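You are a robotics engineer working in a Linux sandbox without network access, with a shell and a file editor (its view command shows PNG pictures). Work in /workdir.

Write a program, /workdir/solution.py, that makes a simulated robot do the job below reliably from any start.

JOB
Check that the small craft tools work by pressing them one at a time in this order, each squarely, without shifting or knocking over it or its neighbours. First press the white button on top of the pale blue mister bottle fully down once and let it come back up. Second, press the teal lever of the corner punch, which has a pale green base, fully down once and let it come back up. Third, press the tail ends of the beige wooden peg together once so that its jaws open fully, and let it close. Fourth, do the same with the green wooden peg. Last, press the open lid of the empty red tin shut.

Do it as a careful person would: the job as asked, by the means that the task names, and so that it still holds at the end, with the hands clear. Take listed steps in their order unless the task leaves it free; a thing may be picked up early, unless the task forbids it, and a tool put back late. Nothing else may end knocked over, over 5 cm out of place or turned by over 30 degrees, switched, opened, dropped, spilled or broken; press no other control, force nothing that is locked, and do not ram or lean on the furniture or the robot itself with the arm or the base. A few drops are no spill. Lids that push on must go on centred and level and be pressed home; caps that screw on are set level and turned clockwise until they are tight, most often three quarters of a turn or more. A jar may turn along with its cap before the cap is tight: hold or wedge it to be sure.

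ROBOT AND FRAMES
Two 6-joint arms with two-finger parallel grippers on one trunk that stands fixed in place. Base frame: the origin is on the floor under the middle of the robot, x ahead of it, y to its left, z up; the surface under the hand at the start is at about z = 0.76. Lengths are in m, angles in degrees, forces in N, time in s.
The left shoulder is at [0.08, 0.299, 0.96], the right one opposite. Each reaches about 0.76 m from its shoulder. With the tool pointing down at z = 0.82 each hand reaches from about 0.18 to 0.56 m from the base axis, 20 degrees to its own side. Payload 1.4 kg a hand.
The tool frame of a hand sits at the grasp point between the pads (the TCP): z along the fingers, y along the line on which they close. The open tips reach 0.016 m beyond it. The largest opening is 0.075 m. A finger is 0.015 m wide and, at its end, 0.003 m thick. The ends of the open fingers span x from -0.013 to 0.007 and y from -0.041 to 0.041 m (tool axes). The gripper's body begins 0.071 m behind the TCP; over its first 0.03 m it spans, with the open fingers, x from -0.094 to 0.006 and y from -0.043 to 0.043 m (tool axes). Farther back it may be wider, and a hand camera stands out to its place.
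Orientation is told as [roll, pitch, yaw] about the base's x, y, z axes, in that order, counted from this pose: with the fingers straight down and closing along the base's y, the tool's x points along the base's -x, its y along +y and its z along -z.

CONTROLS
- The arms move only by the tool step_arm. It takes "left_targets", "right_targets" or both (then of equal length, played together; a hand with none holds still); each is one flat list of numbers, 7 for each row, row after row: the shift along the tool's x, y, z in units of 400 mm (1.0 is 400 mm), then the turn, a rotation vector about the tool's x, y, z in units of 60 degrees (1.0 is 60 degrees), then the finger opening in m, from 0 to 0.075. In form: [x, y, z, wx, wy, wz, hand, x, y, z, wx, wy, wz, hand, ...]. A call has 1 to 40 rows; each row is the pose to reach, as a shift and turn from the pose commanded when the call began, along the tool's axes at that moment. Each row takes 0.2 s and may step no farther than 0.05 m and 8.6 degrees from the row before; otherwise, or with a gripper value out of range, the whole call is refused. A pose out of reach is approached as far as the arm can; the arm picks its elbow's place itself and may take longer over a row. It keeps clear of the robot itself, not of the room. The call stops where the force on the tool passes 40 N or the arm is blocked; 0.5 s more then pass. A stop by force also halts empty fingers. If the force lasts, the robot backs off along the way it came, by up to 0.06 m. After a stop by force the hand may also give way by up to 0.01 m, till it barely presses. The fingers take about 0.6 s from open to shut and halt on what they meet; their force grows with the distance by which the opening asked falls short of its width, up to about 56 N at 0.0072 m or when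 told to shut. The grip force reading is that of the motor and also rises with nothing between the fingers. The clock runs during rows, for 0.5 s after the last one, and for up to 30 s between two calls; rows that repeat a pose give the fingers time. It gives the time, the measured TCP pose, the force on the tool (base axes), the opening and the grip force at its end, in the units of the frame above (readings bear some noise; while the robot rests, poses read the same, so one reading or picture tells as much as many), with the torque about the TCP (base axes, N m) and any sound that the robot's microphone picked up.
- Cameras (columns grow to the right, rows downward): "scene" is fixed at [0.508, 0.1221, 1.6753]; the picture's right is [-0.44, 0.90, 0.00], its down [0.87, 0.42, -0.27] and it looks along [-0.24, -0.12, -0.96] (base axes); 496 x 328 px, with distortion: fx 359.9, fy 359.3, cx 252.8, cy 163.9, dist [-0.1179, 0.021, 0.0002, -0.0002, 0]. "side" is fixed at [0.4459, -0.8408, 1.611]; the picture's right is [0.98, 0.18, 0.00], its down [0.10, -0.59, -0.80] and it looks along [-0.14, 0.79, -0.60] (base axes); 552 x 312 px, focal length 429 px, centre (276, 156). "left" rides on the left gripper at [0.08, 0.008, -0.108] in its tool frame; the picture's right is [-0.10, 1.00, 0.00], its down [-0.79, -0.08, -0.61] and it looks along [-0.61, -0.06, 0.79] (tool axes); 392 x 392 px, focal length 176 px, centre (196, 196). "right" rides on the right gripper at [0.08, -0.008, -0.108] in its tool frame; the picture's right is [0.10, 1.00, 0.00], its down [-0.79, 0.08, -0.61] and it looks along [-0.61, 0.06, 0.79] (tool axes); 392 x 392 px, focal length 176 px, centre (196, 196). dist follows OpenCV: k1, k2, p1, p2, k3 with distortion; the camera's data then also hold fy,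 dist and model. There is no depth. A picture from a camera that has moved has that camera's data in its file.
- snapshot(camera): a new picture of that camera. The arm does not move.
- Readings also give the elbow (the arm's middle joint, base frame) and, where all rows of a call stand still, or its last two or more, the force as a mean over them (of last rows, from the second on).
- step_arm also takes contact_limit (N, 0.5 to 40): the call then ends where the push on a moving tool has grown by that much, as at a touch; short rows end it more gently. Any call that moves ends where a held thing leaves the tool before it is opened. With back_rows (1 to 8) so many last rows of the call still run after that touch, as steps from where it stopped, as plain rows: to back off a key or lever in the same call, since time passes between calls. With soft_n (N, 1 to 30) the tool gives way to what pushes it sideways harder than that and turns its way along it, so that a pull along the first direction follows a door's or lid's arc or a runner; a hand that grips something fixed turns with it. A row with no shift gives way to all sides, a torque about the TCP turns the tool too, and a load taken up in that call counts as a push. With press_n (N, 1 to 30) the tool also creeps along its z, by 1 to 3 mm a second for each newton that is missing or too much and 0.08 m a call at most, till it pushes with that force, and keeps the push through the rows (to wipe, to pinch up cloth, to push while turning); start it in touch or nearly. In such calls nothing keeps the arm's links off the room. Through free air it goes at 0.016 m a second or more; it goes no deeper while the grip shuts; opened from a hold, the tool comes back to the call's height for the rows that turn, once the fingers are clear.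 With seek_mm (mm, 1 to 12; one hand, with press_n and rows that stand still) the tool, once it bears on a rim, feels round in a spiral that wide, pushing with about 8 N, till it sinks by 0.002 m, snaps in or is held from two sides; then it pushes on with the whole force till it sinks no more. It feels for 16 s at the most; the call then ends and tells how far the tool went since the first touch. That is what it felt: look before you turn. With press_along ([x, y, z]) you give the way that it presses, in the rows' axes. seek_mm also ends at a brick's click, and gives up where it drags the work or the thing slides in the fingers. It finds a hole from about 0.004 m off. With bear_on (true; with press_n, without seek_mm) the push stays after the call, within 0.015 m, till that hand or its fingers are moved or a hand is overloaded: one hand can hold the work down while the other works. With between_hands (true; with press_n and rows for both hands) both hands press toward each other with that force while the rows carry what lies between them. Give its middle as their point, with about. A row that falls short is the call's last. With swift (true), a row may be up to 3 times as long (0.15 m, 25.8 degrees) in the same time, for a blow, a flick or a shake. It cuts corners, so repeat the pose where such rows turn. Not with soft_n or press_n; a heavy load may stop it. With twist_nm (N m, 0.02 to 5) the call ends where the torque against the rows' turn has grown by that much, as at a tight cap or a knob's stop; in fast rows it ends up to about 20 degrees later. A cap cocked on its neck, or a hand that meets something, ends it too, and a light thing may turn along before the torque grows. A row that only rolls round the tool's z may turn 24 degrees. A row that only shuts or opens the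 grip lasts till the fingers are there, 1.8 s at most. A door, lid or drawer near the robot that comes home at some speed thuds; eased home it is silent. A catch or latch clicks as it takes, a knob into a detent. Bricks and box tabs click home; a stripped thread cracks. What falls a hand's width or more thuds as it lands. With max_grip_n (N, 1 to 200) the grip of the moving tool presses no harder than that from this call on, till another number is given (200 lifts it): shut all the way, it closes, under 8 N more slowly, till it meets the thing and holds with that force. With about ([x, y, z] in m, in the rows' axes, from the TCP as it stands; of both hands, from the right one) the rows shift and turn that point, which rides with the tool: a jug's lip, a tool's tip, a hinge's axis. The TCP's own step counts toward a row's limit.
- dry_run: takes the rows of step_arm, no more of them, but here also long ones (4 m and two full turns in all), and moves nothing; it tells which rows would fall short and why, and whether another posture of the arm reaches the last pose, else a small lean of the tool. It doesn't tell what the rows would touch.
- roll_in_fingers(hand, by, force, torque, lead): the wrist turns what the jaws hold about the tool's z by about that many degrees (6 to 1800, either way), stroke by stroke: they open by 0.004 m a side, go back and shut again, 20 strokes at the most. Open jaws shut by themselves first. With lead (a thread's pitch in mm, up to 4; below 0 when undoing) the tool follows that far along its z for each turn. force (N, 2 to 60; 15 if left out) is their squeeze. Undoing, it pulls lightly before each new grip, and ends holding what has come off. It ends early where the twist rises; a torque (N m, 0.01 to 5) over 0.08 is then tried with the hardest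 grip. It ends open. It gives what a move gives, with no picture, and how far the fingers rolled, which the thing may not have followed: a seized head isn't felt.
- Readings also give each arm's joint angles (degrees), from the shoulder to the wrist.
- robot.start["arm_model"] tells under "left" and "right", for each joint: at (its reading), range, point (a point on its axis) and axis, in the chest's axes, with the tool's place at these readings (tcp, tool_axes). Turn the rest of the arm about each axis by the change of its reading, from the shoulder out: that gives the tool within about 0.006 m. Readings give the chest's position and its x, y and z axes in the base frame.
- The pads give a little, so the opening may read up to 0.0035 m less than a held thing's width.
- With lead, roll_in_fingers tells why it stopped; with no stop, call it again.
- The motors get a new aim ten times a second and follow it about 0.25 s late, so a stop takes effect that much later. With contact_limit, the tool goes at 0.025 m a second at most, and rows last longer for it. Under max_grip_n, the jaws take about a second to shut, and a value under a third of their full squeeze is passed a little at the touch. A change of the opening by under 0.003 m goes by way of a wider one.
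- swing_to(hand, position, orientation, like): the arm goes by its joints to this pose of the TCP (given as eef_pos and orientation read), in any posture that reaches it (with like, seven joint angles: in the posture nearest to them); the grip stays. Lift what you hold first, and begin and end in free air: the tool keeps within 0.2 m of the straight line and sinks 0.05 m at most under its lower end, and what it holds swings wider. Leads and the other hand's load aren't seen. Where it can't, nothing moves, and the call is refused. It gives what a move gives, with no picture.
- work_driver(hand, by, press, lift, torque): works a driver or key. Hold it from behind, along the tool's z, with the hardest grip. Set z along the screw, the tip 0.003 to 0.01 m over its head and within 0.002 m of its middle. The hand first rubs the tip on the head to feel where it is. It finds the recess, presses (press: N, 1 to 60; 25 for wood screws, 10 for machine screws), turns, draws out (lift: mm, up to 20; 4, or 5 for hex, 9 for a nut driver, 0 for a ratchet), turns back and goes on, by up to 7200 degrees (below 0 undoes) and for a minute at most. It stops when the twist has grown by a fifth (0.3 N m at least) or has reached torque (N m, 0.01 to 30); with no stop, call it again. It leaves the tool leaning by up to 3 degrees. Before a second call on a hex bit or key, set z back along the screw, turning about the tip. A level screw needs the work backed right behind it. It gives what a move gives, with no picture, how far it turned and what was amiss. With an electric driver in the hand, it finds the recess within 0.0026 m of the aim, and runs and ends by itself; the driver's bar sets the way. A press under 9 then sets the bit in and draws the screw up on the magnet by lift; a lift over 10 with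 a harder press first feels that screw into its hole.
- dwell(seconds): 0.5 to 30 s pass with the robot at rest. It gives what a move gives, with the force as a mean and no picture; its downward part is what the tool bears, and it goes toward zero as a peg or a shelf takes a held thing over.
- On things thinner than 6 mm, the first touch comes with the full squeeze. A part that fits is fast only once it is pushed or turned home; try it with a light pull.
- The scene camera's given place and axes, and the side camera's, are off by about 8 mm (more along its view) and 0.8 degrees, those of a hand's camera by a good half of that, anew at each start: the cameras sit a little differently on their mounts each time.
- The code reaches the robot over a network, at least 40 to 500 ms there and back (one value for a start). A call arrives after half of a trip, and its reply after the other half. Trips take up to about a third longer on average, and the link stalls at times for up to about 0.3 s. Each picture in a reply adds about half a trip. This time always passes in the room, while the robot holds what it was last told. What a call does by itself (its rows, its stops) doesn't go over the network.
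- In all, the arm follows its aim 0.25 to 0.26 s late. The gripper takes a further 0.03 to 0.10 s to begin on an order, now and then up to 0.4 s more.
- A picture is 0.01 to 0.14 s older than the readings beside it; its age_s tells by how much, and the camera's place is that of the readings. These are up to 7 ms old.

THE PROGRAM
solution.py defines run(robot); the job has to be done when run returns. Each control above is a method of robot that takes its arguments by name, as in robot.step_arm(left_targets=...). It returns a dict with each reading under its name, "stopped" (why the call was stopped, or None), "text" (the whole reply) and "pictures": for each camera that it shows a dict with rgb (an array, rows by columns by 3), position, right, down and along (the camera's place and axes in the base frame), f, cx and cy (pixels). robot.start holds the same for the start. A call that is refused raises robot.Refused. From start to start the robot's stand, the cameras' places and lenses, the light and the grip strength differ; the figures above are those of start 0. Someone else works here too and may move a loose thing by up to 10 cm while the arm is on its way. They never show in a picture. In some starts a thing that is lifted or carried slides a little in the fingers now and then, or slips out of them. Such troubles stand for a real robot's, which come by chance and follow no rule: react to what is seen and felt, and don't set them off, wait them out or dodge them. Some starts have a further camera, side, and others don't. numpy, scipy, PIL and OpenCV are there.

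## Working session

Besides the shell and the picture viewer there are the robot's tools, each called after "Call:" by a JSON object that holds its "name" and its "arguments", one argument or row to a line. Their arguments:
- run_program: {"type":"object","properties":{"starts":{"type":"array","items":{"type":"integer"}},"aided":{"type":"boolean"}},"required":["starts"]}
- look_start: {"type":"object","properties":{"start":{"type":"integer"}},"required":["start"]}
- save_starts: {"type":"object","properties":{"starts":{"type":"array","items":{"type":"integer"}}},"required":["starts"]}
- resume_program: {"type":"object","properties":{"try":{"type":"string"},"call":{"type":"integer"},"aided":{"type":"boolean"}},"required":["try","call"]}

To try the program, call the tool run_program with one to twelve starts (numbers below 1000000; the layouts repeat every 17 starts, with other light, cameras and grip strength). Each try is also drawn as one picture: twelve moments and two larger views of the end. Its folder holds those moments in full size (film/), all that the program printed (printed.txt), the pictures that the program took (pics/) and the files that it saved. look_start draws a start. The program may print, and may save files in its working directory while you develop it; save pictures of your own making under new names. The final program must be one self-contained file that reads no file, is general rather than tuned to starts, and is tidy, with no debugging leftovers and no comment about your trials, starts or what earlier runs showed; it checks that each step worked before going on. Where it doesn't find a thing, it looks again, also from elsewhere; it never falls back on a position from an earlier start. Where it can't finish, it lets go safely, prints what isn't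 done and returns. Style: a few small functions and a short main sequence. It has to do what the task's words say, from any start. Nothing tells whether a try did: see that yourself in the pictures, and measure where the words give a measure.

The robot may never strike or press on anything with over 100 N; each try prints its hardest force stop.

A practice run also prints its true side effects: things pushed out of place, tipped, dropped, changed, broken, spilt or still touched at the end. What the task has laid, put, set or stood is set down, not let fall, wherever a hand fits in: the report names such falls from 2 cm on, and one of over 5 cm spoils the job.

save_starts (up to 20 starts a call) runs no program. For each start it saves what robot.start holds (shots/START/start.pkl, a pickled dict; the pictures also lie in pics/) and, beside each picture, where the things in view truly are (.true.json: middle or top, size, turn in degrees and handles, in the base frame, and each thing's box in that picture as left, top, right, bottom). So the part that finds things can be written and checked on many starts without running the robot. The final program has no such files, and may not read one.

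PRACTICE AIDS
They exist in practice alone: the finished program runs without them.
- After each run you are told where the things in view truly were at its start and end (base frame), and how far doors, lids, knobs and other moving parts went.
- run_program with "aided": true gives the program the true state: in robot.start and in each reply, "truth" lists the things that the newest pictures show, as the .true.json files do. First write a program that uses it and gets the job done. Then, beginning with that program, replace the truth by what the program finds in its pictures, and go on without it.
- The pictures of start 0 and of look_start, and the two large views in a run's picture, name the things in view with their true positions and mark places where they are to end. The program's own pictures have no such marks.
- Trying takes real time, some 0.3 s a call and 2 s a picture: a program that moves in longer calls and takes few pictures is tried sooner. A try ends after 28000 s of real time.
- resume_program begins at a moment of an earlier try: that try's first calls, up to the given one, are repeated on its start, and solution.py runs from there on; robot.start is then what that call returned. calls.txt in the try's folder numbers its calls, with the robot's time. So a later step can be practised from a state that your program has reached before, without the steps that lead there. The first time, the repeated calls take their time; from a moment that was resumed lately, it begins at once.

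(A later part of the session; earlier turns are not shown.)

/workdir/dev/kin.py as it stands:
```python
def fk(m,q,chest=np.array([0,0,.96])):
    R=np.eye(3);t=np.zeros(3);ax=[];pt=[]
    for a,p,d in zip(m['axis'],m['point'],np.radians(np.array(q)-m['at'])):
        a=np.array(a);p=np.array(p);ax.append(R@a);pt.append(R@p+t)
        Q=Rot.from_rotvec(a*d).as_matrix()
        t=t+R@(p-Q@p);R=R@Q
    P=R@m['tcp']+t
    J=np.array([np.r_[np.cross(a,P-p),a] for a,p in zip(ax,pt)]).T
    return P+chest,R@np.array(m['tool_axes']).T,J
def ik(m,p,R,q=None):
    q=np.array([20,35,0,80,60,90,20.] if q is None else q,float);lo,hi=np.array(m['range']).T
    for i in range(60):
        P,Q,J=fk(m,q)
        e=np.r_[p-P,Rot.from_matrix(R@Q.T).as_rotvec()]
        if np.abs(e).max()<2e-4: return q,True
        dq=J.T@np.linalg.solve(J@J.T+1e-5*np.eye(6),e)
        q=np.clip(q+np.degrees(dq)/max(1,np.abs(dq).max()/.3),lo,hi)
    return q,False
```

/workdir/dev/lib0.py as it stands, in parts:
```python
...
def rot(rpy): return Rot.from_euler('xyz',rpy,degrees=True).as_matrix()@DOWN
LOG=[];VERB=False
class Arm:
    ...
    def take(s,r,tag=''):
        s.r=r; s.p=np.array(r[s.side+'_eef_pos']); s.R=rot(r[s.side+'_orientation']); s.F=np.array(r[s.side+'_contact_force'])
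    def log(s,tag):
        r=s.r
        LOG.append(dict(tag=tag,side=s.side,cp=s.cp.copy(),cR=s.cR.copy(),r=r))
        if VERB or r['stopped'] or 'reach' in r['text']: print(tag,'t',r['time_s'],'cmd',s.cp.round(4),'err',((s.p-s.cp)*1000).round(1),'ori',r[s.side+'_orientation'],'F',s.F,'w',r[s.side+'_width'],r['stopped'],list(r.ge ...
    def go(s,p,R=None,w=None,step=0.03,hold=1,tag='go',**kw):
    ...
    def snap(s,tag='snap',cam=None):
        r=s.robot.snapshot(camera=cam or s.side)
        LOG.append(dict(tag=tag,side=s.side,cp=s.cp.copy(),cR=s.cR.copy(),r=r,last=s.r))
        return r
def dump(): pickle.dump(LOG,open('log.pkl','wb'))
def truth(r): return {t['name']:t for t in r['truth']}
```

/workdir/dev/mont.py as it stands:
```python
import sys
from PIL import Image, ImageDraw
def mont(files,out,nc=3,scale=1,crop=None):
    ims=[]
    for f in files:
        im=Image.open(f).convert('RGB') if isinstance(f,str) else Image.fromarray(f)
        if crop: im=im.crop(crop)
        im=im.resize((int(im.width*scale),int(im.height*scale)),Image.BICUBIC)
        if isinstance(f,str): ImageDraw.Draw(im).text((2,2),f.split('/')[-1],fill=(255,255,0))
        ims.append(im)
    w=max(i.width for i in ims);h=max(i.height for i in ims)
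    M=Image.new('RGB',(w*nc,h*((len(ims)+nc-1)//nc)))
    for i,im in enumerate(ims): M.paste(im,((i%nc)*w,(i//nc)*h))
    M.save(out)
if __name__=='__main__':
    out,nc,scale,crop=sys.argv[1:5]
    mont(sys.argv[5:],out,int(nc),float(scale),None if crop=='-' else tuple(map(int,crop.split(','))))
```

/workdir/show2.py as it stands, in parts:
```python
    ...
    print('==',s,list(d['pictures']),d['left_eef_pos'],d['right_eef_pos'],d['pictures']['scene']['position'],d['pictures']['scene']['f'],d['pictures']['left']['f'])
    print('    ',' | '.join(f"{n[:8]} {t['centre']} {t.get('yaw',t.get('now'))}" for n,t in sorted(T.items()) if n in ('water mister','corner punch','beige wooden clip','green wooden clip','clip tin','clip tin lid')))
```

View /tmp/a.png

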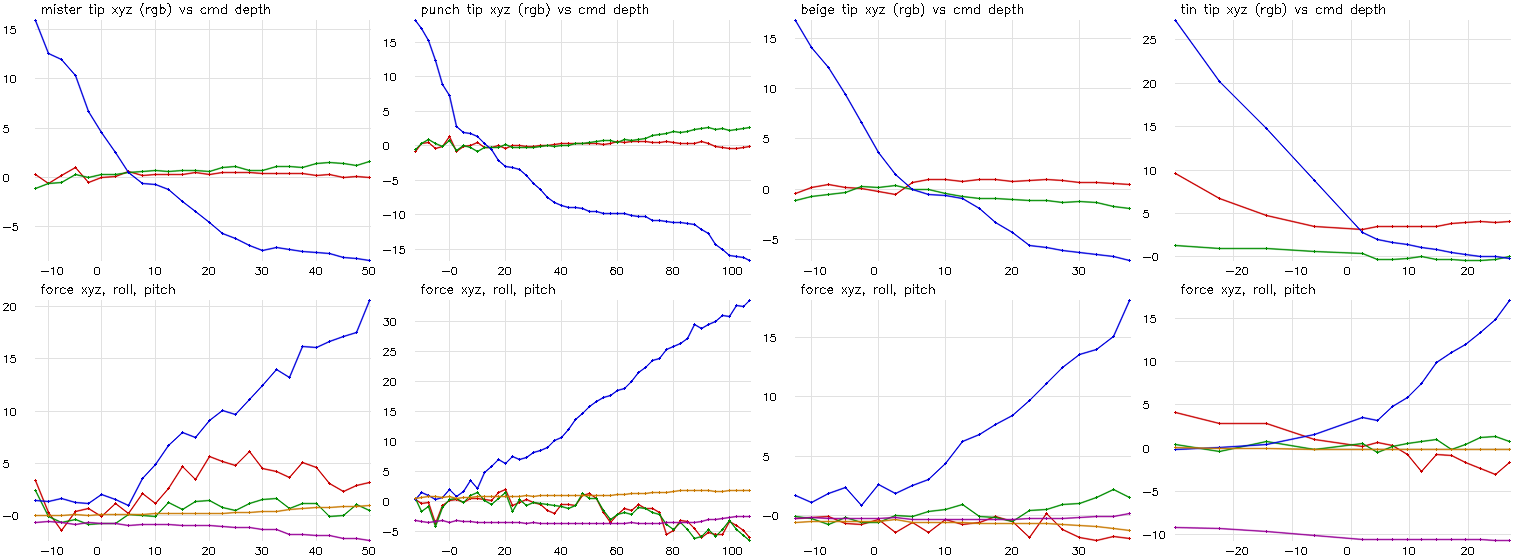

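View /tmp/b.png

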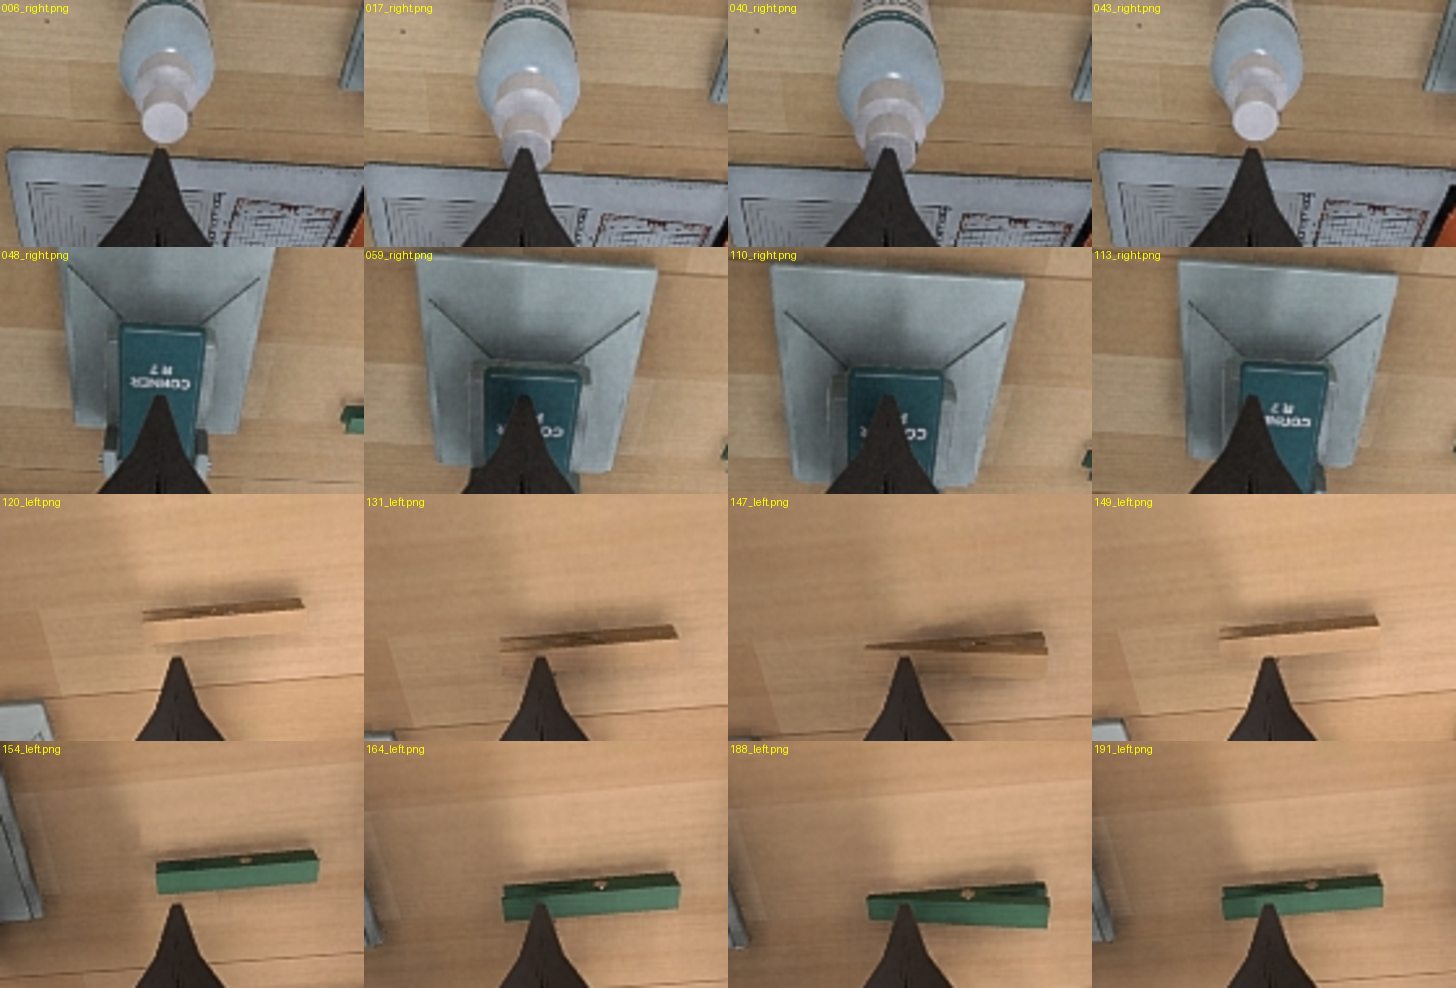

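Call:
{"name": "save_starts", "arguments": {
  "starts": [100,101,102,103,104,105,106,107,108,109,110,111,112,113,114,115,116,117,118,119]
}}

```text
shots/100: start.pkl, pics/000_scene.true.json, pics/000_right.true.json, pics/000_left.true.json, pics/000_side.true.json
shots/101: start.pkl, pics/000_scene.true.json, pics/000_right.true.json, pics/000_left.true.json, pics/000_side.true.json
shots/102: start.pkl, pics/000_scene.true.json, pics/000_right.true.json, pics/000_left.true.json, pics/000_side.true.json
shots/103: start.pkl, pics/000_scene.true.json, pics/000_right.true.json, pics/000_left.true.json, pics/000_side.true.json
shots/104: start.pkl, pics/000_scene.true.json, pics/000_right.true.json, pics/000_left.true.json, pics/000_side.true.json
shots/105: start.pkl, pics/000_scene.true.json, pics/000_right.true.json, pics/000_left.true.json, pics/000_side.true.json
shots/106: start.pkl, pics/000_scene.true.json, pics/000_right.true.json, pics/000_left.true.json, pics/000_side.true.json
shots/107: start.pkl, pics/000_scene.true.json, pics/000_right.true.json, pics/000_left.true.json, pics/000_side.true.json
shots/108: start.pkl, pics/000_scene.true.json, pics/000_right.true.json, pics/000_left.true.json, pics/000_side.true.json
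shots/109: start.pkl, pics/000_scene.true.json, pics/000_right.true.json, pics/000_left.true.json, pics/000_side.true.json
shots/110: start.pkl, pics/000_scene.true.json, pics/000_right.true.json, pics/000_left.true.json, pics/000_side.true.json
shots/111: start.pkl, pics/000_scene.true.json, pics/000_right.true.json, pics/000_left.true.json, pics/000_side.true.json
shots/112: start.pkl, pics/000_scene.true.json, pics/000_right.true.json, pics/000_left.true.json, pics/000_side.true.json
shots/113: start.pkl, pics/000_scene.true.json, pics/000_right.true.json, pics/000_left.true.json, pics/000_side.true.json
shots/114: start.pkl, pics/000_scene.true.json, pics/000_right.true.json, pics/000_left.true.json, pics/000_side.true.json
shots/115: start.pkl, pics/000_scene.true.json, pics/000_right.true.json, pics/000_left.true.json, pics/000_side.true.json
shots/116: start.pkl, pics/000_scene.true.json, pics/000_right.true.json, pics/000_left.true.json, pics/000_side.true.json
shots/117: start.pkl, pics/000_scene.true.json, pics/000_right.true.json, pics/000_left.true.json, pics/000_side.true.json
shots/118: start.pkl, pics/000_scene.true.json, pics/000_right.true.json, pics/000_left.true.json, pics/000_side.true.json
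shots/119: start.pkl, pics/000_scene.true.json, pics/000_right.true.json, pics/000_left.true.json, pics/000_side.true.json
```

```bash
cd /workdir/dev; cat > /tmp/t.py <<'E'
from geo import *
import glob,collections
from mont import mont
C=collections.Counter();ims=[]
for f in sorted(glob.glob('../shots/*/start.pkl')):
    d=pickle.load(open(f,'rb'))
    for c,p in d['pictures'].items(): C[(c,p['rgb'].shape,p.get('model'),round(p['f'],-2) if c in('scene','side') else p['f'])]+=1
    T={t['name']:t for t in json.load(open(f.replace('start.pkl','pics/000_scene.true.json')))['things']}
    C[str(T.get('water mister',{}).get('centre'))]+=1
    if int(f.split('/')[2])>=100: ims.append(d['pictures']['left']['rgb'][90:250,40:300])
for k,v in sorted(C.items(),key=str): print(k,v)
mont(ims,'/tmp/a.png',4,1.5)
E
PYTHONPATH=. python3 /tmp/t.py
```

```text
Traceback (most recent call last):
  File "/tmp/t.py", line 1, in <module>
    from geo import *
  File "/workdir/dev/geo.py", line 1, in <module>
    import numpy as np, cv2, pickle, json
ModuleNotFoundError: No module named 'cv2'
```

View /tmp/a.png

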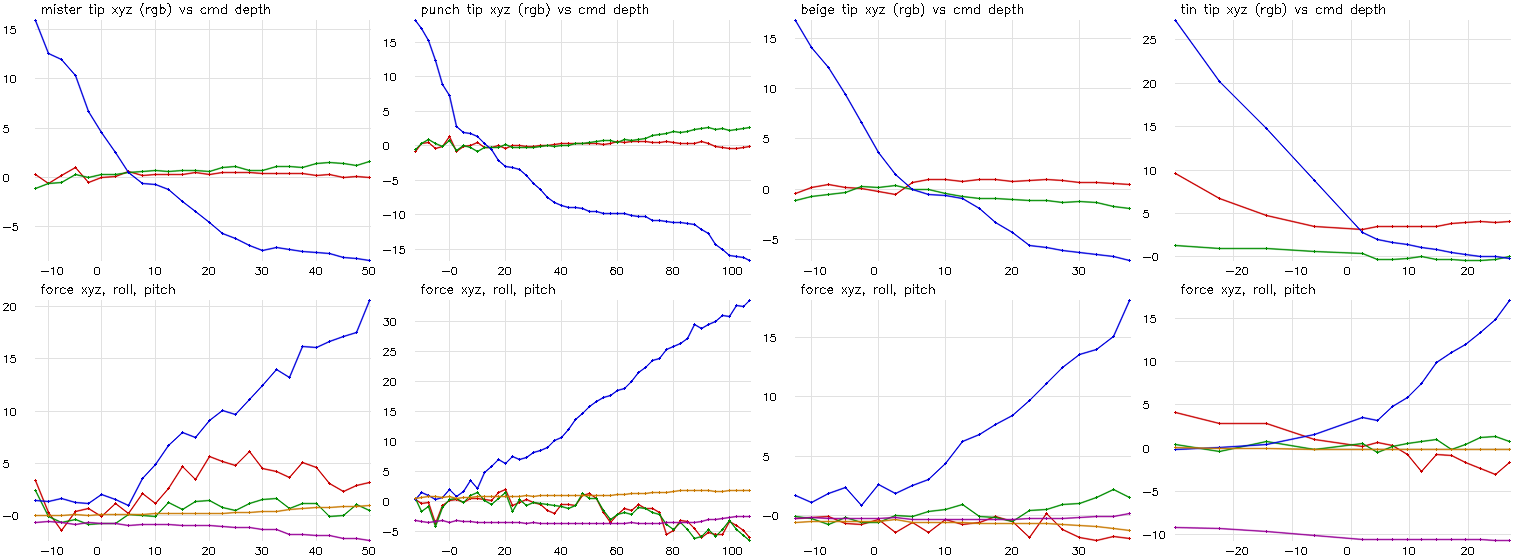

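```bash
cd /workdir/dev; cp /tmp/t.py t.py; python3 t.py
```

```text
[0.4, -0.15, 0.82] 9
[0.4, -0.2, 0.82] 18
[0.4, -0.25, 0.82] 10
('left', (392, 392, 3), None, 176.0) 37
('right', (392, 392, 3), None, 176.0) 37
('scene', (328, 496, 3), 'radial', 300.0) 4
('scene', (328, 496, 3), 'radial', 400.0) 33
('side', (312, 552, 3), None, 400.0) 37
```

View /tmp/a.png

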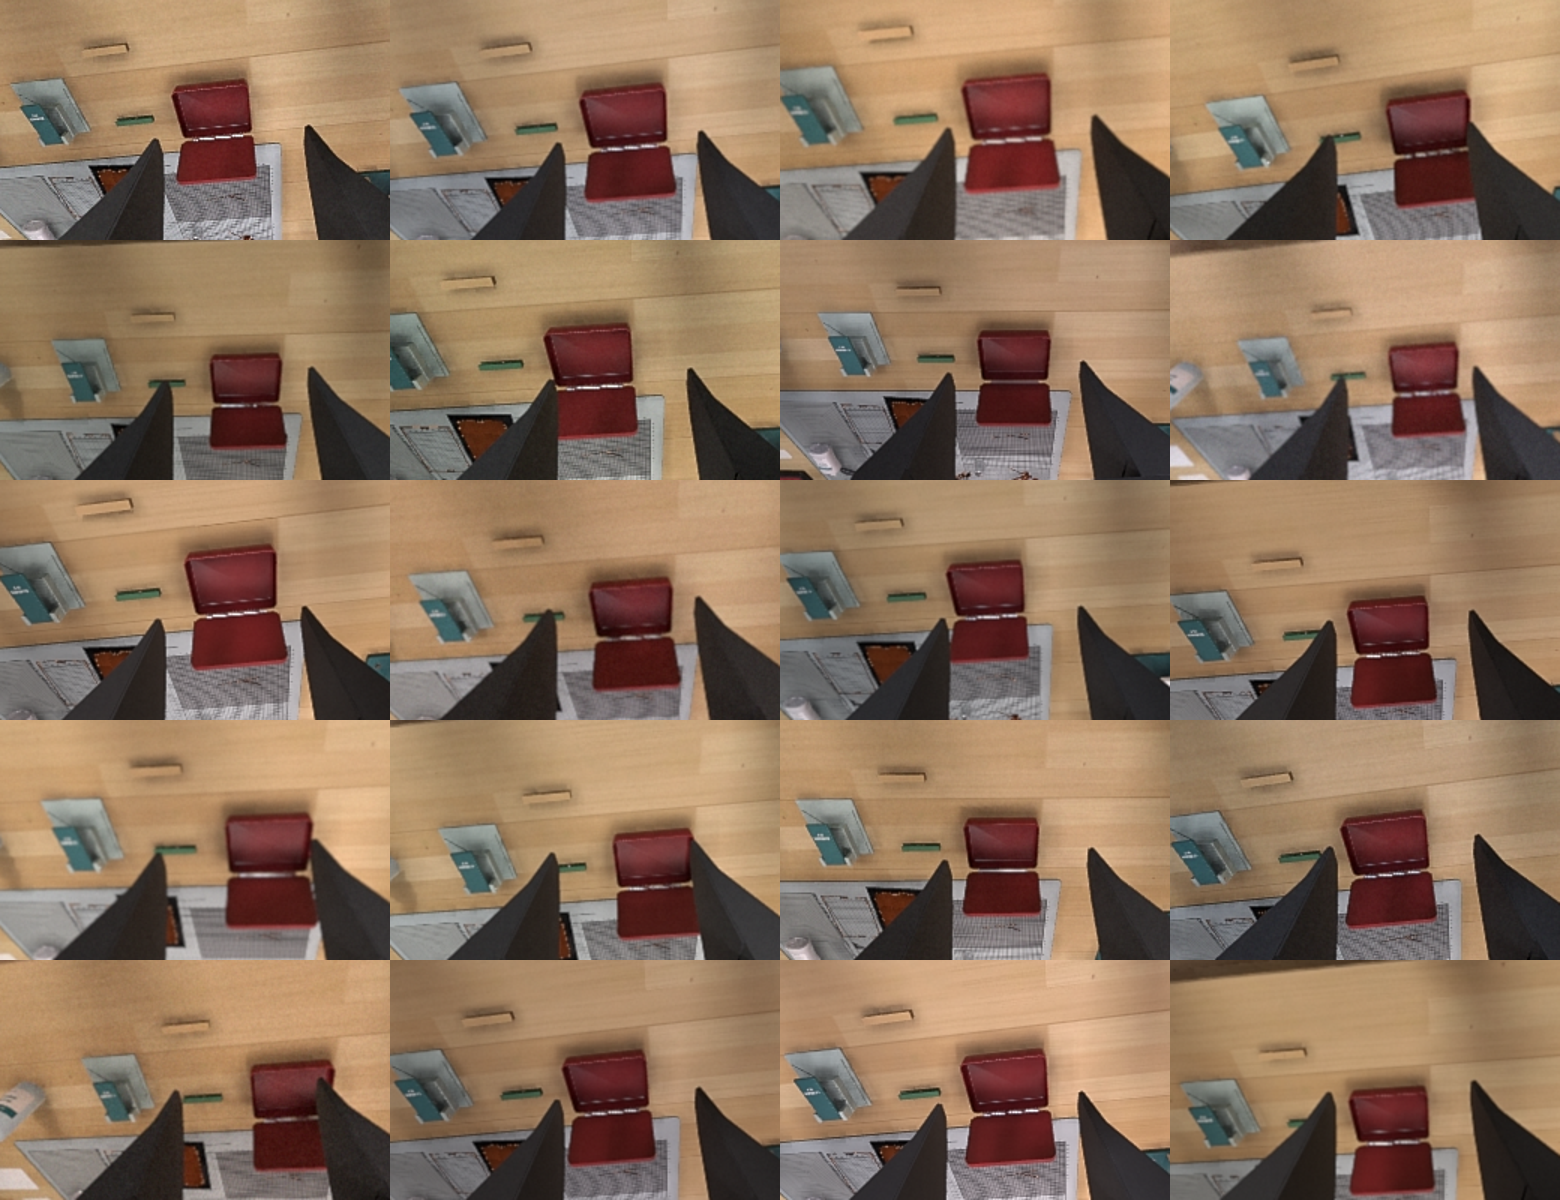

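```bash
cd /workdir/dev; cat > e5.py <<'E'
TIP=np.array([0.002,0,0.016])
def swing(A,p,rpy):
    A.take(A.robot.swing_to(hand=A.side,position=list(p),orientation=list(rpy)));A.cp=np.array(p,float);A.cR=rot(rpy);A.log('swing')
def to(A,p,R=None,**k):
    R=A.cR if R is None else R
    A.go(np.array(p)-R@TIP,R,**k)
def lean(A,m,p,R):
    d=np.array(p)-[0.06,0.3 if A.side=='left' else -0.3,p[2]];ax=np.cross(d/np.linalg.norm(d),[0,0,1])
    for a in range(0,40,3):
        Q=Rot.from_rotvec(ax*a,degrees=True).as_matrix()@R
        q,ok=ik(m,np.array(p)-Q@TIP,Q)
        if ok and q[4]<84: return Q
def run(robot):
    R=Arm(robot,'right'); L=Arm(robot,'left');M=robot.start['arm_model']
    T=truth(robot.start);y0=T['corner punch']['centre'][1]
    rng=np.random.RandomState(int(robot.start['left_eef_pos'][0]*1e4))
    try:
        swing(R,[0.30,-0.40,0.97],[0,0,0]);swing(L,[0.30,0.40,0.97],[0,0,0])
        R.snap('scene','scene');R.snap('side','side');R.snap('open');L.snap('open')
        LOG.append(dict(tag='dry',r=[robot.dry_run(right_targets=x) for x in ([0,0,.1,0,0,0,0],[0,0,.1,0,0,0,0,-1,0,0,0,0,0,0,0,0,0,0,0,0,0],[.4,.5,.3,0,0,0,0])]))
        for A,n,P in ((R,'mister',[.4,y0-.15,.899]),(R,'punch',[.38,y0,.802]),(L,'beige',[.32,y0+.096,.77]),(L,'green',[.43,y0+.096,.77]),(L,'tin',[.49,y0+.25,.88])):
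            m=M[A.side];P=np.array(P)
            if n=='beige': to(R,[.3,-.4,.95],rot([0,0,0]));R.snap('shut')
            H=np.r_[P[:2]+rng.randn(2)*.01,.935];RH=lean(A,m,H,rot([0,-10,0]))
            to(A,H,RH,w=0.0);A.snap(n+' high')
            if n in('beige','green'):
                Q=P+[0,0.012,.022]+rng.randn(3)*.002;to(A,Q,lean(A,m,Q,rot([0,-25,0])));A.snap(n+' oblique')
            Q=P+[0,0,.013]+np.r_[rng.randn(2)*.002,0];to(A,Q,lean(A,m,Q,rot([0,0,0])));A.snap(n+' hover')
            to(A,H,RH)
    finally: dump()
E
cat lib0.py kin.py e5.py > ../solution.py
```

```text
(no output)
```

Call:
{"name": "run_program", "arguments": {
  "starts": [102,107,109,112,119,7,104,1],
  "aided": true
}}

```text
start 102: the program ran to its end; ended at 42 s after 40 calls; force stops 0; side effects: none; picture: runs/008_start102/film.png
truly, at the start (base frame, m): mister button middle [0.4, -0.15, 0.893], slid to -0.0 (shut 0.0, open 0.006); corner punch lever middle [0.404, 0.0, 0.799], turned to -0.0 degrees (shut 0.0, open 11.0); beige clip jaw middle [0.32, 0.125, 0.768], turned to -0.0 degrees (shut 0.0, open 12.0); green clip jaw middle [0.43, 0.125, 0.768], turned to -0.0 degrees (shut 0.0, open 12.0); clip tin lid middle [0.471, 0.25, 0.829], turned to 100.0 degrees (shut 0.0, open 115.0); clip tin middle [0.42, 0.25, 0.773], turned -90.0 degrees; beige wooden clip middle [0.32, 0.12, 0.762], turned -90.0 degrees; green wooden clip middle [0.43, 0.12, 0.762], turned -90.0 degrees; water mister middle [0.4, -0.15, 0.82], turned -90.0 degrees; corner punch middle [0.396, 0.0, 0.781], turned -90.0 degrees; cream card base middle [0.575, -0.505, 0.76], turned -88.0 degrees; white background panel middle [0.615, -0.35, 0.76], turned -92.0 degrees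; black card panel middle [0.587, 0.047, 0.765], turned -94.0 degrees; copper spacer panel middle [0.587, 0.045, 0.766], turned -93.0 degrees; clear glue cap middle [0.727, 0.161, 0.781], turned -90.0 degrees
truly, at the end (base frame, m): mister button middle [0.4, -0.15, 0.893], slid to -0.0 (shut 0.0, open 0.006); corner punch lever middle [0.404, 0.0, 0.799], turned to -0.0 degrees (shut 0.0, open 11.0); beige clip jaw middle [0.32, 0.125, 0.768], turned to -0.0 degrees (shut 0.0, open 12.0); green clip jaw middle [0.43, 0.125, 0.768], turned to -0.0 degrees (shut 0.0, open 12.0); clip tin lid middle [0.471, 0.25, 0.829], turned to 100.0 degrees (shut 0.0, open 115.0); clip tin middle [0.42, 0.25, 0.773], turned -90.0 degrees; green wooden clip middle [0.43, 0.12, 0.762], turned -90.0 degrees; beige wooden clip middle [0.32, 0.12, 0.762], turned -90.0 degrees; black card panel middle [0.587, 0.047, 0.765], turned -94.0 degrees; copper spacer panel middle [0.587, 0.045, 0.766], turned -93.0 degrees; clear glue cap middle [0.727, 0.161, 0.781], turned -90.0 degrees; water mister middle [0.4, -0.15, 0.82], turned -90.0 degrees; corner punch middle [0.396, 0.0, 0.781], turned -90.0 degrees; copper offcut middle [0.763, 0.255, 0.766], turned 70.0 degrees; glass craft mat middle [0.691, 0.047, 0.762], turned -90.0 degrees; copper offcut middle [0.798, 0.26, 0.767], turned 117.0 degrees
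truly, parts that move: mister button slides from 0 (shut) to 6 (open) mm: -0 at the start, -0 to -0 on the way, -0 at the end; corner punch lever turns from 0 (shut) to 11 (open) degrees: -0 at the start, -0 to -0 on the way, -0 at the end; beige clip jaw turns from 0 (shut) to 12 (open) degrees: -0 at the start, -0 to -0 on the way, -0 at the end; green clip jaw turns from 0 (shut) to 12 (open) degrees: -0 at the start, -0 to -0 on the way, -0 at the end; clip tin lid turns from 0 (shut) to 115 (open) degrees: 100 at the start, 100 to 100 on the way, 100 at the end; sliding press bed slides from 0 (shut) to 170 (open) mm: 0 at the start, 0 to 0 on the way, 0 at the end

start 107: the program ran to its end; ended at 52 s after 40 calls; force stops 0; side effects: none; picture: runs/008_start107/film.png
truly, at the start (base frame, m): mister button middle [0.4, -0.2, 0.893], slid to -0.0 (shut 0.0, open 0.006); corner punch lever middle [0.404, -0.05, 0.799], turned to -0.0 degrees (shut 0.0, open 11.0); beige clip jaw middle [0.32, 0.075, 0.768], turned to -0.0 degrees (shut 0.0, open 12.0); green clip jaw middle [0.43, 0.075, 0.768], turned to -0.0 degrees (shut 0.0, open 12.0); clip tin lid middle [0.471, 0.2, 0.829], turned to 100.0 degrees (shut 0.0, open 115.0); water mister middle [0.4, -0.2, 0.82], turned -90.0 degrees; corner punch middle [0.396, -0.05, 0.781], turned -90.0 degrees; beige wooden clip middle [0.32, 0.07, 0.762], turned -90.0 degrees; clip tin middle [0.42, 0.2, 0.773], turned -90.0 degrees; green wooden clip middle [0.43, 0.07, 0.762], turned -90.0 degrees; copper spacer panel middle [0.587, -0.005, 0.766], turned -93.0 degrees; black card panel middle [0.587, -0.003, 0.765], turned -94.0 degrees; copper art deco frame middle [0.596, -0.104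, 0.765], turned -95.0 degrees
truly, at the end (base frame, m): mister button middle [0.4, -0.2, 0.893], slid to -0.0 (shut 0.0, open 0.006); corner punch lever middle [0.404, -0.05, 0.799], turned to -0.0 degrees (shut 0.0, open 11.0); beige clip jaw middle [0.32, 0.075, 0.768], turned to -0.0 degrees (shut 0.0, open 12.0); green clip jaw middle [0.43, 0.075, 0.768], turned to -0.0 degrees (shut 0.0, open 12.0); clip tin lid middle [0.471, 0.2, 0.829], turned to 100.0 degrees (shut 0.0, open 115.0); clip tin middle [0.42, 0.2, 0.773], turned -90.0 degrees; green wooden clip middle [0.43, 0.07, 0.762], turned -90.0 degrees; water mister middle [0.4, -0.2, 0.82], turned -90.0 degrees; black card panel middle [0.587, -0.003, 0.765], turned -94.0 degrees; copper spacer panel middle [0.587, -0.005, 0.766], turned -93.0 degrees; clear glue cap middle [0.727, 0.111, 0.781], turned -90.0 degrees; corner punch middle [0.396, -0.05, 0.781], turned -90.0 degrees; copper offcut middle [0.763, 0.205, 0.766], turned 70.0 degrees; glass craft mat middle [0.691, -0.003, 0.762], turned -90.0 degrees; copper offcut middle [0.798, 0.21, 0.767], turned 117.0 degrees; copper offcut middle [0.804, 0.248, 0.766], turned 46.0 degrees
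truly, parts that move: mister button slides from 0 (shut) to 6 (open) mm: -0 at the start, -0 to -0 on the way, -0 at the end; corner punch lever turns from 0 (shut) to 11 (open) degrees: -0 at the start, -0 to -0 on the way, -0 at the end; beige clip jaw turns from 0 (shut) to 12 (open) degrees: -0 at the start, -0 to -0 on the way, -0 at the end; green clip jaw turns from 0 (shut) to 12 (open) degrees: -0 at the start, -0 to -0 on the way, -0 at the end; clip tin lid turns from 0 (shut) to 115 (open) degrees: 100 at the start, 100 to 100 on the way, 100 at the end; sliding press bed slides from 0 (shut) to 170 (open) mm: 0 at the start, 0 to 0 on the way, 0 at the end

start 109: the program ran to its end; ended at 42 s after 40 calls; force stops 0; side effects: none; picture: runs/008_start109/film.png
truly, at the start (base frame, m): mister button middle [0.4, -0.25, 0.893], slid to -0.0 (shut 0.0, open 0.006); corner punch lever middle [0.404, -0.1, 0.799], turned to -0.0 degrees (shut 0.0, open 11.0); beige clip jaw middle [0.32, 0.025, 0.768], turned to -0.0 degrees (shut 0.0, open 12.0); green clip jaw middle [0.43, 0.025, 0.768], turned to -0.0 degrees (shut 0.0, open 12.0); clip tin lid middle [0.471, 0.15, 0.829], turned to 100.0 degrees (shut 0.0, open 115.0); clip tin middle [0.42, 0.15, 0.773], turned -90.0 degrees; beige wooden clip middle [0.32, 0.02, 0.762], turned -90.0 degrees; green wooden clip middle [0.43, 0.02, 0.762], turned -90.0 degrees; water mister middle [0.4, -0.25, 0.82], turned -90.0 degrees; corner punch middle [0.396, -0.1, 0.781], turned -90.0 degrees; cream card base middle [0.575, -0.605, 0.76], turned -88.0 degrees; white background panel middle [0.615, -0.45, 0.76], turned -92.0 degrees; black card panel middle [0.587, -0.053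, 0.765], turned -94.0 degrees; copper spacer panel middle [0.587, -0.055, 0.766], turned -93.0 degrees
truly, at the end (base frame, m): mister button middle [0.4, -0.25, 0.893], slid to -0.0 (shut 0.0, open 0.006); corner punch lever middle [0.404, -0.1, 0.799], turned to -0.0 degrees (shut 0.0, open 11.0); beige clip jaw middle [0.32, 0.025, 0.768], turned to -0.0 degrees (shut 0.0, open 12.0); green clip jaw middle [0.43, 0.025, 0.768], turned to -0.0 degrees (shut 0.0, open 12.0); clip tin lid middle [0.471, 0.15, 0.829], turned to 100.0 degrees (shut 0.0, open 115.0); clip tin middle [0.42, 0.15, 0.773], turned -90.0 degrees; green wooden clip middle [0.43, 0.02, 0.762], turned -90.0 degrees; water mister middle [0.4, -0.25, 0.82], turned -90.0 degrees; beige wooden clip middle [0.32, 0.02, 0.762], turned -90.0 degrees; black card panel middle [0.587, -0.053, 0.765], turned -94.0 degrees; copper spacer panel middle [0.587, -0.055, 0.766], turned -93.0 degrees; clear glue cap middle [0.727, 0.061, 0.781], turned -90.0 degrees; corner punch middle [0.396, -0.1, 0.781], turned -90.0 degrees; copper offcut middle [0.763, 0.155, 0.766], turned 70.0 degrees; glass craft mat middle [0.691, -0.053, 0.762], turned -90.0 degrees; copper offcut middle [0.798, 0.16, 0.767], turned 117.0 degrees
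truly, parts that move: mister button slides from 0 (shut) to 6 (open) mm: -0 at the start, -0 to -0 on the way, -0 at the end; corner punch lever turns from 0 (shut) to 11 (open) degrees: -0 at the start, -0 to -0 on the way, -0 at the end; beige clip jaw turns from 0 (shut) to 12 (open) degrees: -0 at the start, -0 to -0 on the way, -0 at the end; green clip jaw turns from 0 (shut) to 12 (open) degrees: -0 at the start, -0 to -0 on the way, -0 at the end; clip tin lid turns from 0 (shut) to 115 (open) degrees: 100 at the start, 100 to 100 on the way, 100 at the end; sliding press bed slides from 0 (shut) to 170 (open) mm: 0 at the start, 0 to 0 on the way, 0 at the end

start 112: the program ran to its end; ended at 58 s after 40 calls; force stops 0; side effects: none; picture: runs/008_start112/film.png
truly, at the start (base frame, m): mister button middle [0.4, -0.25, 0.893], slid to -0.0 (shut 0.0, open 0.006); corner punch lever middle [0.404, -0.1, 0.799], turned to -0.0 degrees (shut 0.0, open 11.0); beige clip jaw middle [0.32, 0.025, 0.768], turned to -0.0 degrees (shut 0.0, open 12.0); green clip jaw middle [0.43, 0.025, 0.768], turned to -0.0 degrees (shut 0.0, open 12.0); clip tin lid middle [0.471, 0.15, 0.829], turned to 100.0 degrees (shut 0.0, open 115.0); beige wooden clip middle [0.32, 0.02, 0.762], turned -90.0 degrees; clip tin middle [0.42, 0.15, 0.773], turned -90.0 degrees; green wooden clip middle [0.43, 0.02, 0.762], turned -90.0 degrees; water mister middle [0.4, -0.25, 0.82], turned -90.0 degrees; corner punch middle [0.396, -0.1, 0.781], turned -90.0 degrees; long copper strip middle [0.624, 0.138, 0.765], turned 100.0 degrees; black card panel middle [0.587, -0.053, 0.765], turned -94.0 degrees; copper spacer panel middle [0.587, -0.055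, 0.766], turned -93.0 degrees; cream card base middle [0.575, -0.605, 0.76], turned -88.0 degrees; white background panel middle [0.615, -0.45, 0.76], turned -92.0 degrees
truly, at the end (base frame, m): mister button middle [0.4, -0.25, 0.893], slid to -0.0 (shut 0.0, open 0.006); corner punch lever middle [0.404, -0.1, 0.799], turned to -0.0 degrees (shut 0.0, open 11.0); beige clip jaw middle [0.32, 0.025, 0.768], turned to -0.0 degrees (shut 0.0, open 12.0); green clip jaw middle [0.43, 0.025, 0.768], turned to -0.0 degrees (shut 0.0, open 12.0); clip tin lid middle [0.471, 0.15, 0.829], turned to 100.0 degrees (shut 0.0, open 115.0); clip tin middle [0.42, 0.15, 0.773], turned -90.0 degrees; long copper strip middle [0.624, 0.138, 0.765], turned 100.0 degrees; water mister middle [0.4, -0.25, 0.82], turned -90.0 degrees; green wooden clip middle [0.43, 0.02, 0.762], turned -90.0 degrees; black card panel middle [0.587, -0.053, 0.765], turned -94.0 degrees; clear glue cap middle [0.727, 0.061, 0.781], turned -90.0 degrees; copper spacer panel middle [0.587, -0.055, 0.766], turned -93.0 degrees; copper offcut middle [0.763, 0.155, 0.766], turned 70.0 degrees; copper offcut middle [0.782, 0.166, 0.765], turned 90.0 degrees; corner punch middle [0.396, -0.1, 0.781], turned -90.0 degrees; glass craft mat middle [0.691, -0.053, 0.762], turned -90.0 degrees
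truly, parts that move: mister button slides from 0 (shut) to 6 (open) mm: -0 at the start, -0 to -0 on the way, -0 at the end; corner punch lever turns from 0 (shut) to 11 (open) degrees: -0 at the start, -0 to -0 on the way, -0 at the end; beige clip jaw turns from 0 (shut) to 12 (open) degrees: -0 at the start, -0 to -0 on the way, -0 at the end; green clip jaw turns from 0 (shut) to 12 (open) degrees: -0 at the start, -0 to -0 on the way, -0 at the end; clip tin lid turns from 0 (shut) to 115 (open) degrees: 100 at the start, 100 to 100 on the way, 100 at the end; sliding press bed slides from 0 (shut) to 170 (open) mm: 0 at the start, 0 to 0 on the way, 0 at the end

start 119: the program ran to its end; ended at 47 s after 40 calls; force stops 0; side effects: none; picture: runs/008_start119/film.png
truly, at the start (base frame, m): mister button middle [0.4, -0.15, 0.893], slid to -0.0 (shut 0.0, open 0.006); corner punch lever middle [0.404, 0.0, 0.799], turned to -0.0 degrees (shut 0.0, open 11.0); beige clip jaw middle [0.32, 0.125, 0.768], turned to -0.0 degrees (shut 0.0, open 12.0); green clip jaw middle [0.43, 0.125, 0.768], turned to -0.0 degrees (shut 0.0, open 12.0); clip tin lid middle [0.471, 0.25, 0.829], turned to 100.0 degrees (shut 0.0, open 115.0); water mister middle [0.4, -0.15, 0.82], turned -90.0 degrees; corner punch middle [0.396, 0.0, 0.781], turned -90.0 degrees; clip tin middle [0.42, 0.25, 0.773], turned -90.0 degrees; beige wooden clip middle [0.32, 0.12, 0.762], turned -90.0 degrees; green wooden clip middle [0.43, 0.12, 0.762], turned -90.0 degrees; copper art deco frame middle [0.596, -0.054, 0.765], turned -95.0 degrees; copper spacer panel middle [0.587, 0.045, 0.766], turned -93.0 degrees; black card panel middle [0.587, 0.047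, 0.765], turned -94.0 degrees; long copper strip middle [0.624, 0.238, 0.765], turned 100.0 degrees; short copper strip middle [0.63, 0.262, 0.766], turned 68.0 degrees
truly, at the end (base frame, m): mister button middle [0.4, -0.15, 0.893], slid to -0.0 (shut 0.0, open 0.006); corner punch lever middle [0.404, 0.0, 0.799], turned to -0.0 degrees (shut 0.0, open 11.0); beige clip jaw middle [0.32, 0.125, 0.768], turned to -0.0 degrees (shut 0.0, open 12.0); green clip jaw middle [0.43, 0.125, 0.768], turned to -0.0 degrees (shut 0.0, open 12.0); clip tin lid middle [0.471, 0.25, 0.829], turned to 100.0 degrees (shut 0.0, open 115.0); clip tin middle [0.42, 0.25, 0.773], turned -90.0 degrees; long copper strip middle [0.624, 0.238, 0.765], turned 100.0 degrees; green wooden clip middle [0.43, 0.12, 0.762], turned -90.0 degrees; short copper strip middle [0.63, 0.262, 0.766], turned 68.0 degrees; beige wooden clip middle [0.32, 0.12, 0.762], turned -90.0 degrees; black card panel middle [0.587, 0.047, 0.765], turned -94.0 degrees; copper spacer panel middle [0.587, 0.045, 0.766], turned -93.0 degrees; clear glue cap middle [0.727, 0.161, 0.781], turned -90.0 degrees; water mister middle [0.4, -0.15, 0.82], turned -90.0 degrees; corner punch middle [0.396, 0.0, 0.781], turned -90.0 degrees; copper offcut middle [0.763, 0.255, 0.766], turned 70.0 degrees
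truly, parts that move: mister button slides from 0 (shut) to 6 (open) mm: -0 at the start, -0 to -0 on the way, -0 at the end; corner punch lever turns from 0 (shut) to 11 (open) degrees: -0 at the start, -0 to -0 on the way, -0 at the end; beige clip jaw turns from 0 (shut) to 12 (open) degrees: -0 at the start, -0 to -0 on the way, -0 at the end; green clip jaw turns from 0 (shut) to 12 (open) degrees: -0 at the start, -0 to -0 on the way, -0 at the end; clip tin lid turns from 0 (shut) to 115 (open) degrees: 100 at the start, 100 to 100 on the way, 100 at the end

start 7: the program ran to its end; ended at 38 s after 40 calls; force stops 0; side effects: none; picture: runs/008_start7/film.png
truly, at the start (base frame, m): mister button middle [0.4, -0.25, 0.893], slid to -0.0 (shut 0.0, open 0.006); corner punch lever middle [0.404, -0.1, 0.799], turned to -0.0 degrees (shut 0.0, open 11.0); beige clip jaw middle [0.32, 0.025, 0.768], turned to -0.0 degrees (shut 0.0, open 12.0); green clip jaw middle [0.43, 0.025, 0.768], turned to -0.0 degrees (shut 0.0, open 12.0); clip tin lid middle [0.471, 0.15, 0.829], turned to 100.0 degrees (shut 0.0, open 115.0); clip tin middle [0.42, 0.15, 0.773], turned -90.0 degrees; beige wooden clip middle [0.32, 0.02, 0.762], turned -90.0 degrees; green wooden clip middle [0.43, 0.02, 0.762], turned -90.0 degrees; water mister middle [0.4, -0.25, 0.82], turned -90.0 degrees; corner punch middle [0.396, -0.1, 0.781], turned -90.0 degrees; long copper strip middle [0.624, 0.138, 0.765], turned 100.0 degrees; cream card base middle [0.575, -0.605, 0.76], turned -88.0 degrees; black card panel middle [0.587, -0.053, 0.765], turned -94.0 degrees; copper spacer panel middle [0.587, -0.055, 0.766], turned -93.0 degrees; white background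 panel middle [0.615, -0.45, 0.76], turned -92.0 degrees
truly, at the end (base frame, m): mister button middle [0.4, -0.25, 0.893], slid to -0.0 (shut 0.0, open 0.006); corner punch lever middle [0.404, -0.1, 0.799], turned to -0.0 degrees (shut 0.0, open 11.0); beige clip jaw middle [0.32, 0.025, 0.768], turned to -0.0 degrees (shut 0.0, open 12.0); green clip jaw middle [0.43, 0.025, 0.768], turned to -0.0 degrees (shut 0.0, open 12.0); clip tin lid middle [0.471, 0.15, 0.829], turned to 100.0 degrees (shut 0.0, open 115.0); clip tin middle [0.42, 0.15, 0.773], turned -90.0 degrees; long copper strip middle [0.624, 0.138, 0.765], turned 100.0 degrees; green wooden clip middle [0.43, 0.02, 0.762], turned -90.0 degrees; water mister middle [0.4, -0.25, 0.82], turned -90.0 degrees; black card panel middle [0.587, -0.053, 0.765], turned -94.0 degrees; copper spacer panel middle [0.587, -0.055, 0.766], turned -93.0 degrees; clear glue cap middle [0.727, 0.061, 0.781], turned -90.0 degrees; corner punch middle [0.396, -0.1, 0.781], turned -90.0 degrees; copper offcut middle [0.763, 0.155, 0.766], turned 70.0 degrees; glass craft mat middle [0.691, -0.053, 0.762], turned -90.0 degrees; copper offcut middle [0.782, 0.166, 0.765], turned 90.0 degrees
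truly, parts that move: mister button slides from 0 (shut) to 6 (open) mm: -0 at the start, -0 to -0 on the way, -0 at the end; corner punch lever turns from 0 (shut) to 11 (open) degrees: -0 at the start, -0 to -0 on the way, -0 at the end; beige clip jaw turns from 0 (shut) to 12 (open) degrees: -0 at the start, -0 to -0 on the way, -0 at the end; green clip jaw turns from 0 (shut) to 12 (open) degrees: -0 at the start, -0 to -0 on the way, -0 at the end; clip tin lid turns from 0 (shut) to 115 (open) degrees: 100 at the start, 100 to 100 on the way, 100 at the end; sliding press bed slides from 0 (shut) to 170 (open) mm: 0 at the start, 0 to 0 on the way, 0 at the end

start 104: the program ran to its end; ended at 43 s after 40 calls; force stops 0; side effects: none; picture: runs/008_start104/film.png
truly, at the start (base frame, m): mister button middle [0.4, -0.2, 0.893], slid to -0.0 (shut 0.0, open 0.006); corner punch lever middle [0.404, -0.05, 0.799], turned to -0.0 degrees (shut 0.0, open 11.0); beige clip jaw middle [0.32, 0.075, 0.768], turned to -0.0 degrees (shut 0.0, open 12.0); green clip jaw middle [0.43, 0.075, 0.768], turned to -0.0 degrees (shut 0.0, open 12.0); clip tin lid middle [0.471, 0.2, 0.829], turned to 100.0 degrees (shut 0.0, open 115.0); beige wooden clip middle [0.32, 0.07, 0.762], turned -90.0 degrees; clip tin middle [0.42, 0.2, 0.773], turned -90.0 degrees; water mister middle [0.4, -0.2, 0.82], turned -90.0 degrees; green wooden clip middle [0.43, 0.07, 0.762], turned -90.0 degrees; corner punch middle [0.396, -0.05, 0.781], turned -90.0 degrees; cream card base middle [0.575, -0.555, 0.76], turned -88.0 degrees; white background panel middle [0.615, -0.4, 0.76], turned -92.0 degrees; long copper strip middle [0.624, 0.188,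 0.765], turned 100.0 degrees; black card panel middle [0.587, -0.003, 0.765], turned -94.0 degrees; copper spacer panel middle [0.587, -0.005, 0.766], turned -93.0 degrees
truly, at the end (base frame, m): mister button middle [0.4, -0.2, 0.893], slid to -0.0 (shut 0.0, open 0.006); corner punch lever middle [0.404, -0.05, 0.799], turned to -0.0 degrees (shut 0.0, open 11.0); beige clip jaw middle [0.32, 0.075, 0.768], turned to -0.0 degrees (shut 0.0, open 12.0); green clip jaw middle [0.43, 0.075, 0.768], turned to -0.0 degrees (shut 0.0, open 12.0); clip tin lid middle [0.471, 0.2, 0.829], turned to 100.0 degrees (shut 0.0, open 115.0); clip tin middle [0.42, 0.2, 0.773], turned -90.0 degrees; long copper strip middle [0.624, 0.188, 0.765], turned 100.0 degrees; green wooden clip middle [0.43, 0.07, 0.762], turned -90.0 degrees; water mister middle [0.4, -0.2, 0.82], turned -90.0 degrees; black card panel middle [0.587, -0.003, 0.765], turned -94.0 degrees; copper spacer panel middle [0.587, -0.005, 0.766], turned -93.0 degrees; beige wooden clip middle [0.32, 0.07, 0.762], turned -90.0 degrees; clear glue cap middle [0.727, 0.111, 0.781], turned -90.0 degrees; copper offcut middle [0.763, 0.205, 0.766], turned 70.0 degrees; corner punch middle [0.396, -0.05, 0.781], turned -90.0 degrees; copper offcut middle [0.782, 0.216, 0.765], turned 90.0 degrees
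truly, parts that move: mister button slides from 0 (shut) to 6 (open) mm: -0 at the start, -0 to -0 on the way, -0 at the end; corner punch lever turns from 0 (shut) to 11 (open) degrees: -0 at the start, -0 to -0 on the way, -0 at the end; beige clip jaw turns from 0 (shut) to 12 (open) degrees: -0 at the start, -0 to -0 on the way, -0 at the end; green clip jaw turns from 0 (shut) to 12 (open) degrees: -0 at the start, -0 to -0 on the way, -0 at the end; clip tin lid turns from 0 (shut) to 115 (open) degrees: 100 at the start, 100 to 100 on the way, 100 at the end; sliding press bed slides from 0 (shut) to 170 (open) mm: 0 at the start, 0 to 0 on the way, 0 at the end

start 1: the program ran to its end; ended at 54 s after 40 calls; force stops 0; side effects: none; picture: runs/008_start1/film.png
truly, at the start (base frame, m): mister button middle [0.4, -0.25, 0.893], slid to -0.0 (shut 0.0, open 0.006); corner punch lever middle [0.404, -0.1, 0.799], turned to -0.0 degrees (shut 0.0, open 11.0); beige clip jaw middle [0.32, 0.025, 0.768], turned to -0.0 degrees (shut 0.0, open 12.0); green clip jaw middle [0.43, 0.025, 0.768], turned to -0.0 degrees (shut 0.0, open 12.0); clip tin lid middle [0.471, 0.15, 0.829], turned to 100.0 degrees (shut 0.0, open 115.0); water mister middle [0.4, -0.25, 0.82], turned -90.0 degrees; corner punch middle [0.396, -0.1, 0.781], turned -90.0 degrees; beige wooden clip middle [0.32, 0.02, 0.762], turned -90.0 degrees; green wooden clip middle [0.43, 0.02, 0.762], turned -90.0 degrees; clip tin middle [0.42, 0.15, 0.773], turned -90.0 degrees; copper spacer panel middle [0.587, -0.055, 0.766], turned -93.0 degrees; black card panel middle [0.587, -0.053, 0.765], turned -94.0 degrees; copper art deco frame middle [0.596, -0.154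, 0.765], turned -95.0 degrees; glass craft mat middle [0.691, -0.053, 0.762], turned -90.0 degrees; long copper strip middle [0.624, 0.138, 0.765], turned 100.0 degrees
truly, at the end (base frame, m): mister button middle [0.4, -0.25, 0.893], slid to -0.0 (shut 0.0, open 0.006); corner punch lever middle [0.404, -0.1, 0.799], turned to -0.0 degrees (shut 0.0, open 11.0); beige clip jaw middle [0.32, 0.025, 0.768], turned to -0.0 degrees (shut 0.0, open 12.0); green clip jaw middle [0.43, 0.025, 0.768], turned to -0.0 degrees (shut 0.0, open 12.0); clip tin lid middle [0.471, 0.15, 0.829], turned to 100.0 degrees (shut 0.0, open 115.0); clip tin middle [0.42, 0.15, 0.773], turned -90.0 degrees; long copper strip middle [0.624, 0.138, 0.765], turned 100.0 degrees; short copper strip middle [0.63, 0.162, 0.766], turned 68.0 degrees; green wooden clip middle [0.43, 0.02, 0.762], turned -90.0 degrees; water mister middle [0.4, -0.25, 0.82], turned -90.0 degrees; beige wooden clip middle [0.32, 0.02, 0.762], turned -90.0 degrees; black card panel middle [0.587, -0.053, 0.765], turned -94.0 degrees; copper spacer panel middle [0.587, -0.055, 0.766], turned -93.0 degrees; clear glue cap middle [0.727, 0.061, 0.781], turned -90.0 degrees; corner punch middle [0.396, -0.1, 0.781], turned -90.0 degrees; glass craft mat middle [0.691, -0.053, 0.762], turned -90.0 degrees
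truly, parts that move: mister button slides from 0 (shut) to 6 (open) mm: -0 at the start, -0 to -0 on the way, -0 at the end; corner punch lever turns from 0 (shut) to 11 (open) degrees: -0 at the start, -0 to -0 on the way, -0 at the end; beige clip jaw turns from 0 (shut) to 12 (open) degrees: -0 at the start, -0 to -0 on the way, -0 at the end; green clip jaw turns from 0 (shut) to 12 (open) degrees: -0 at the start, -0 to -0 on the way, -0 at the end; clip tin lid turns from 0 (shut) to 115 (open) degrees: 100 at the start, 100 to 100 on the way, 100 at the end; sliding press bed slides from 0 (shut) to 170 (open) mm: 0 at the start, 0 to 0 on the way, 0 at the end
```

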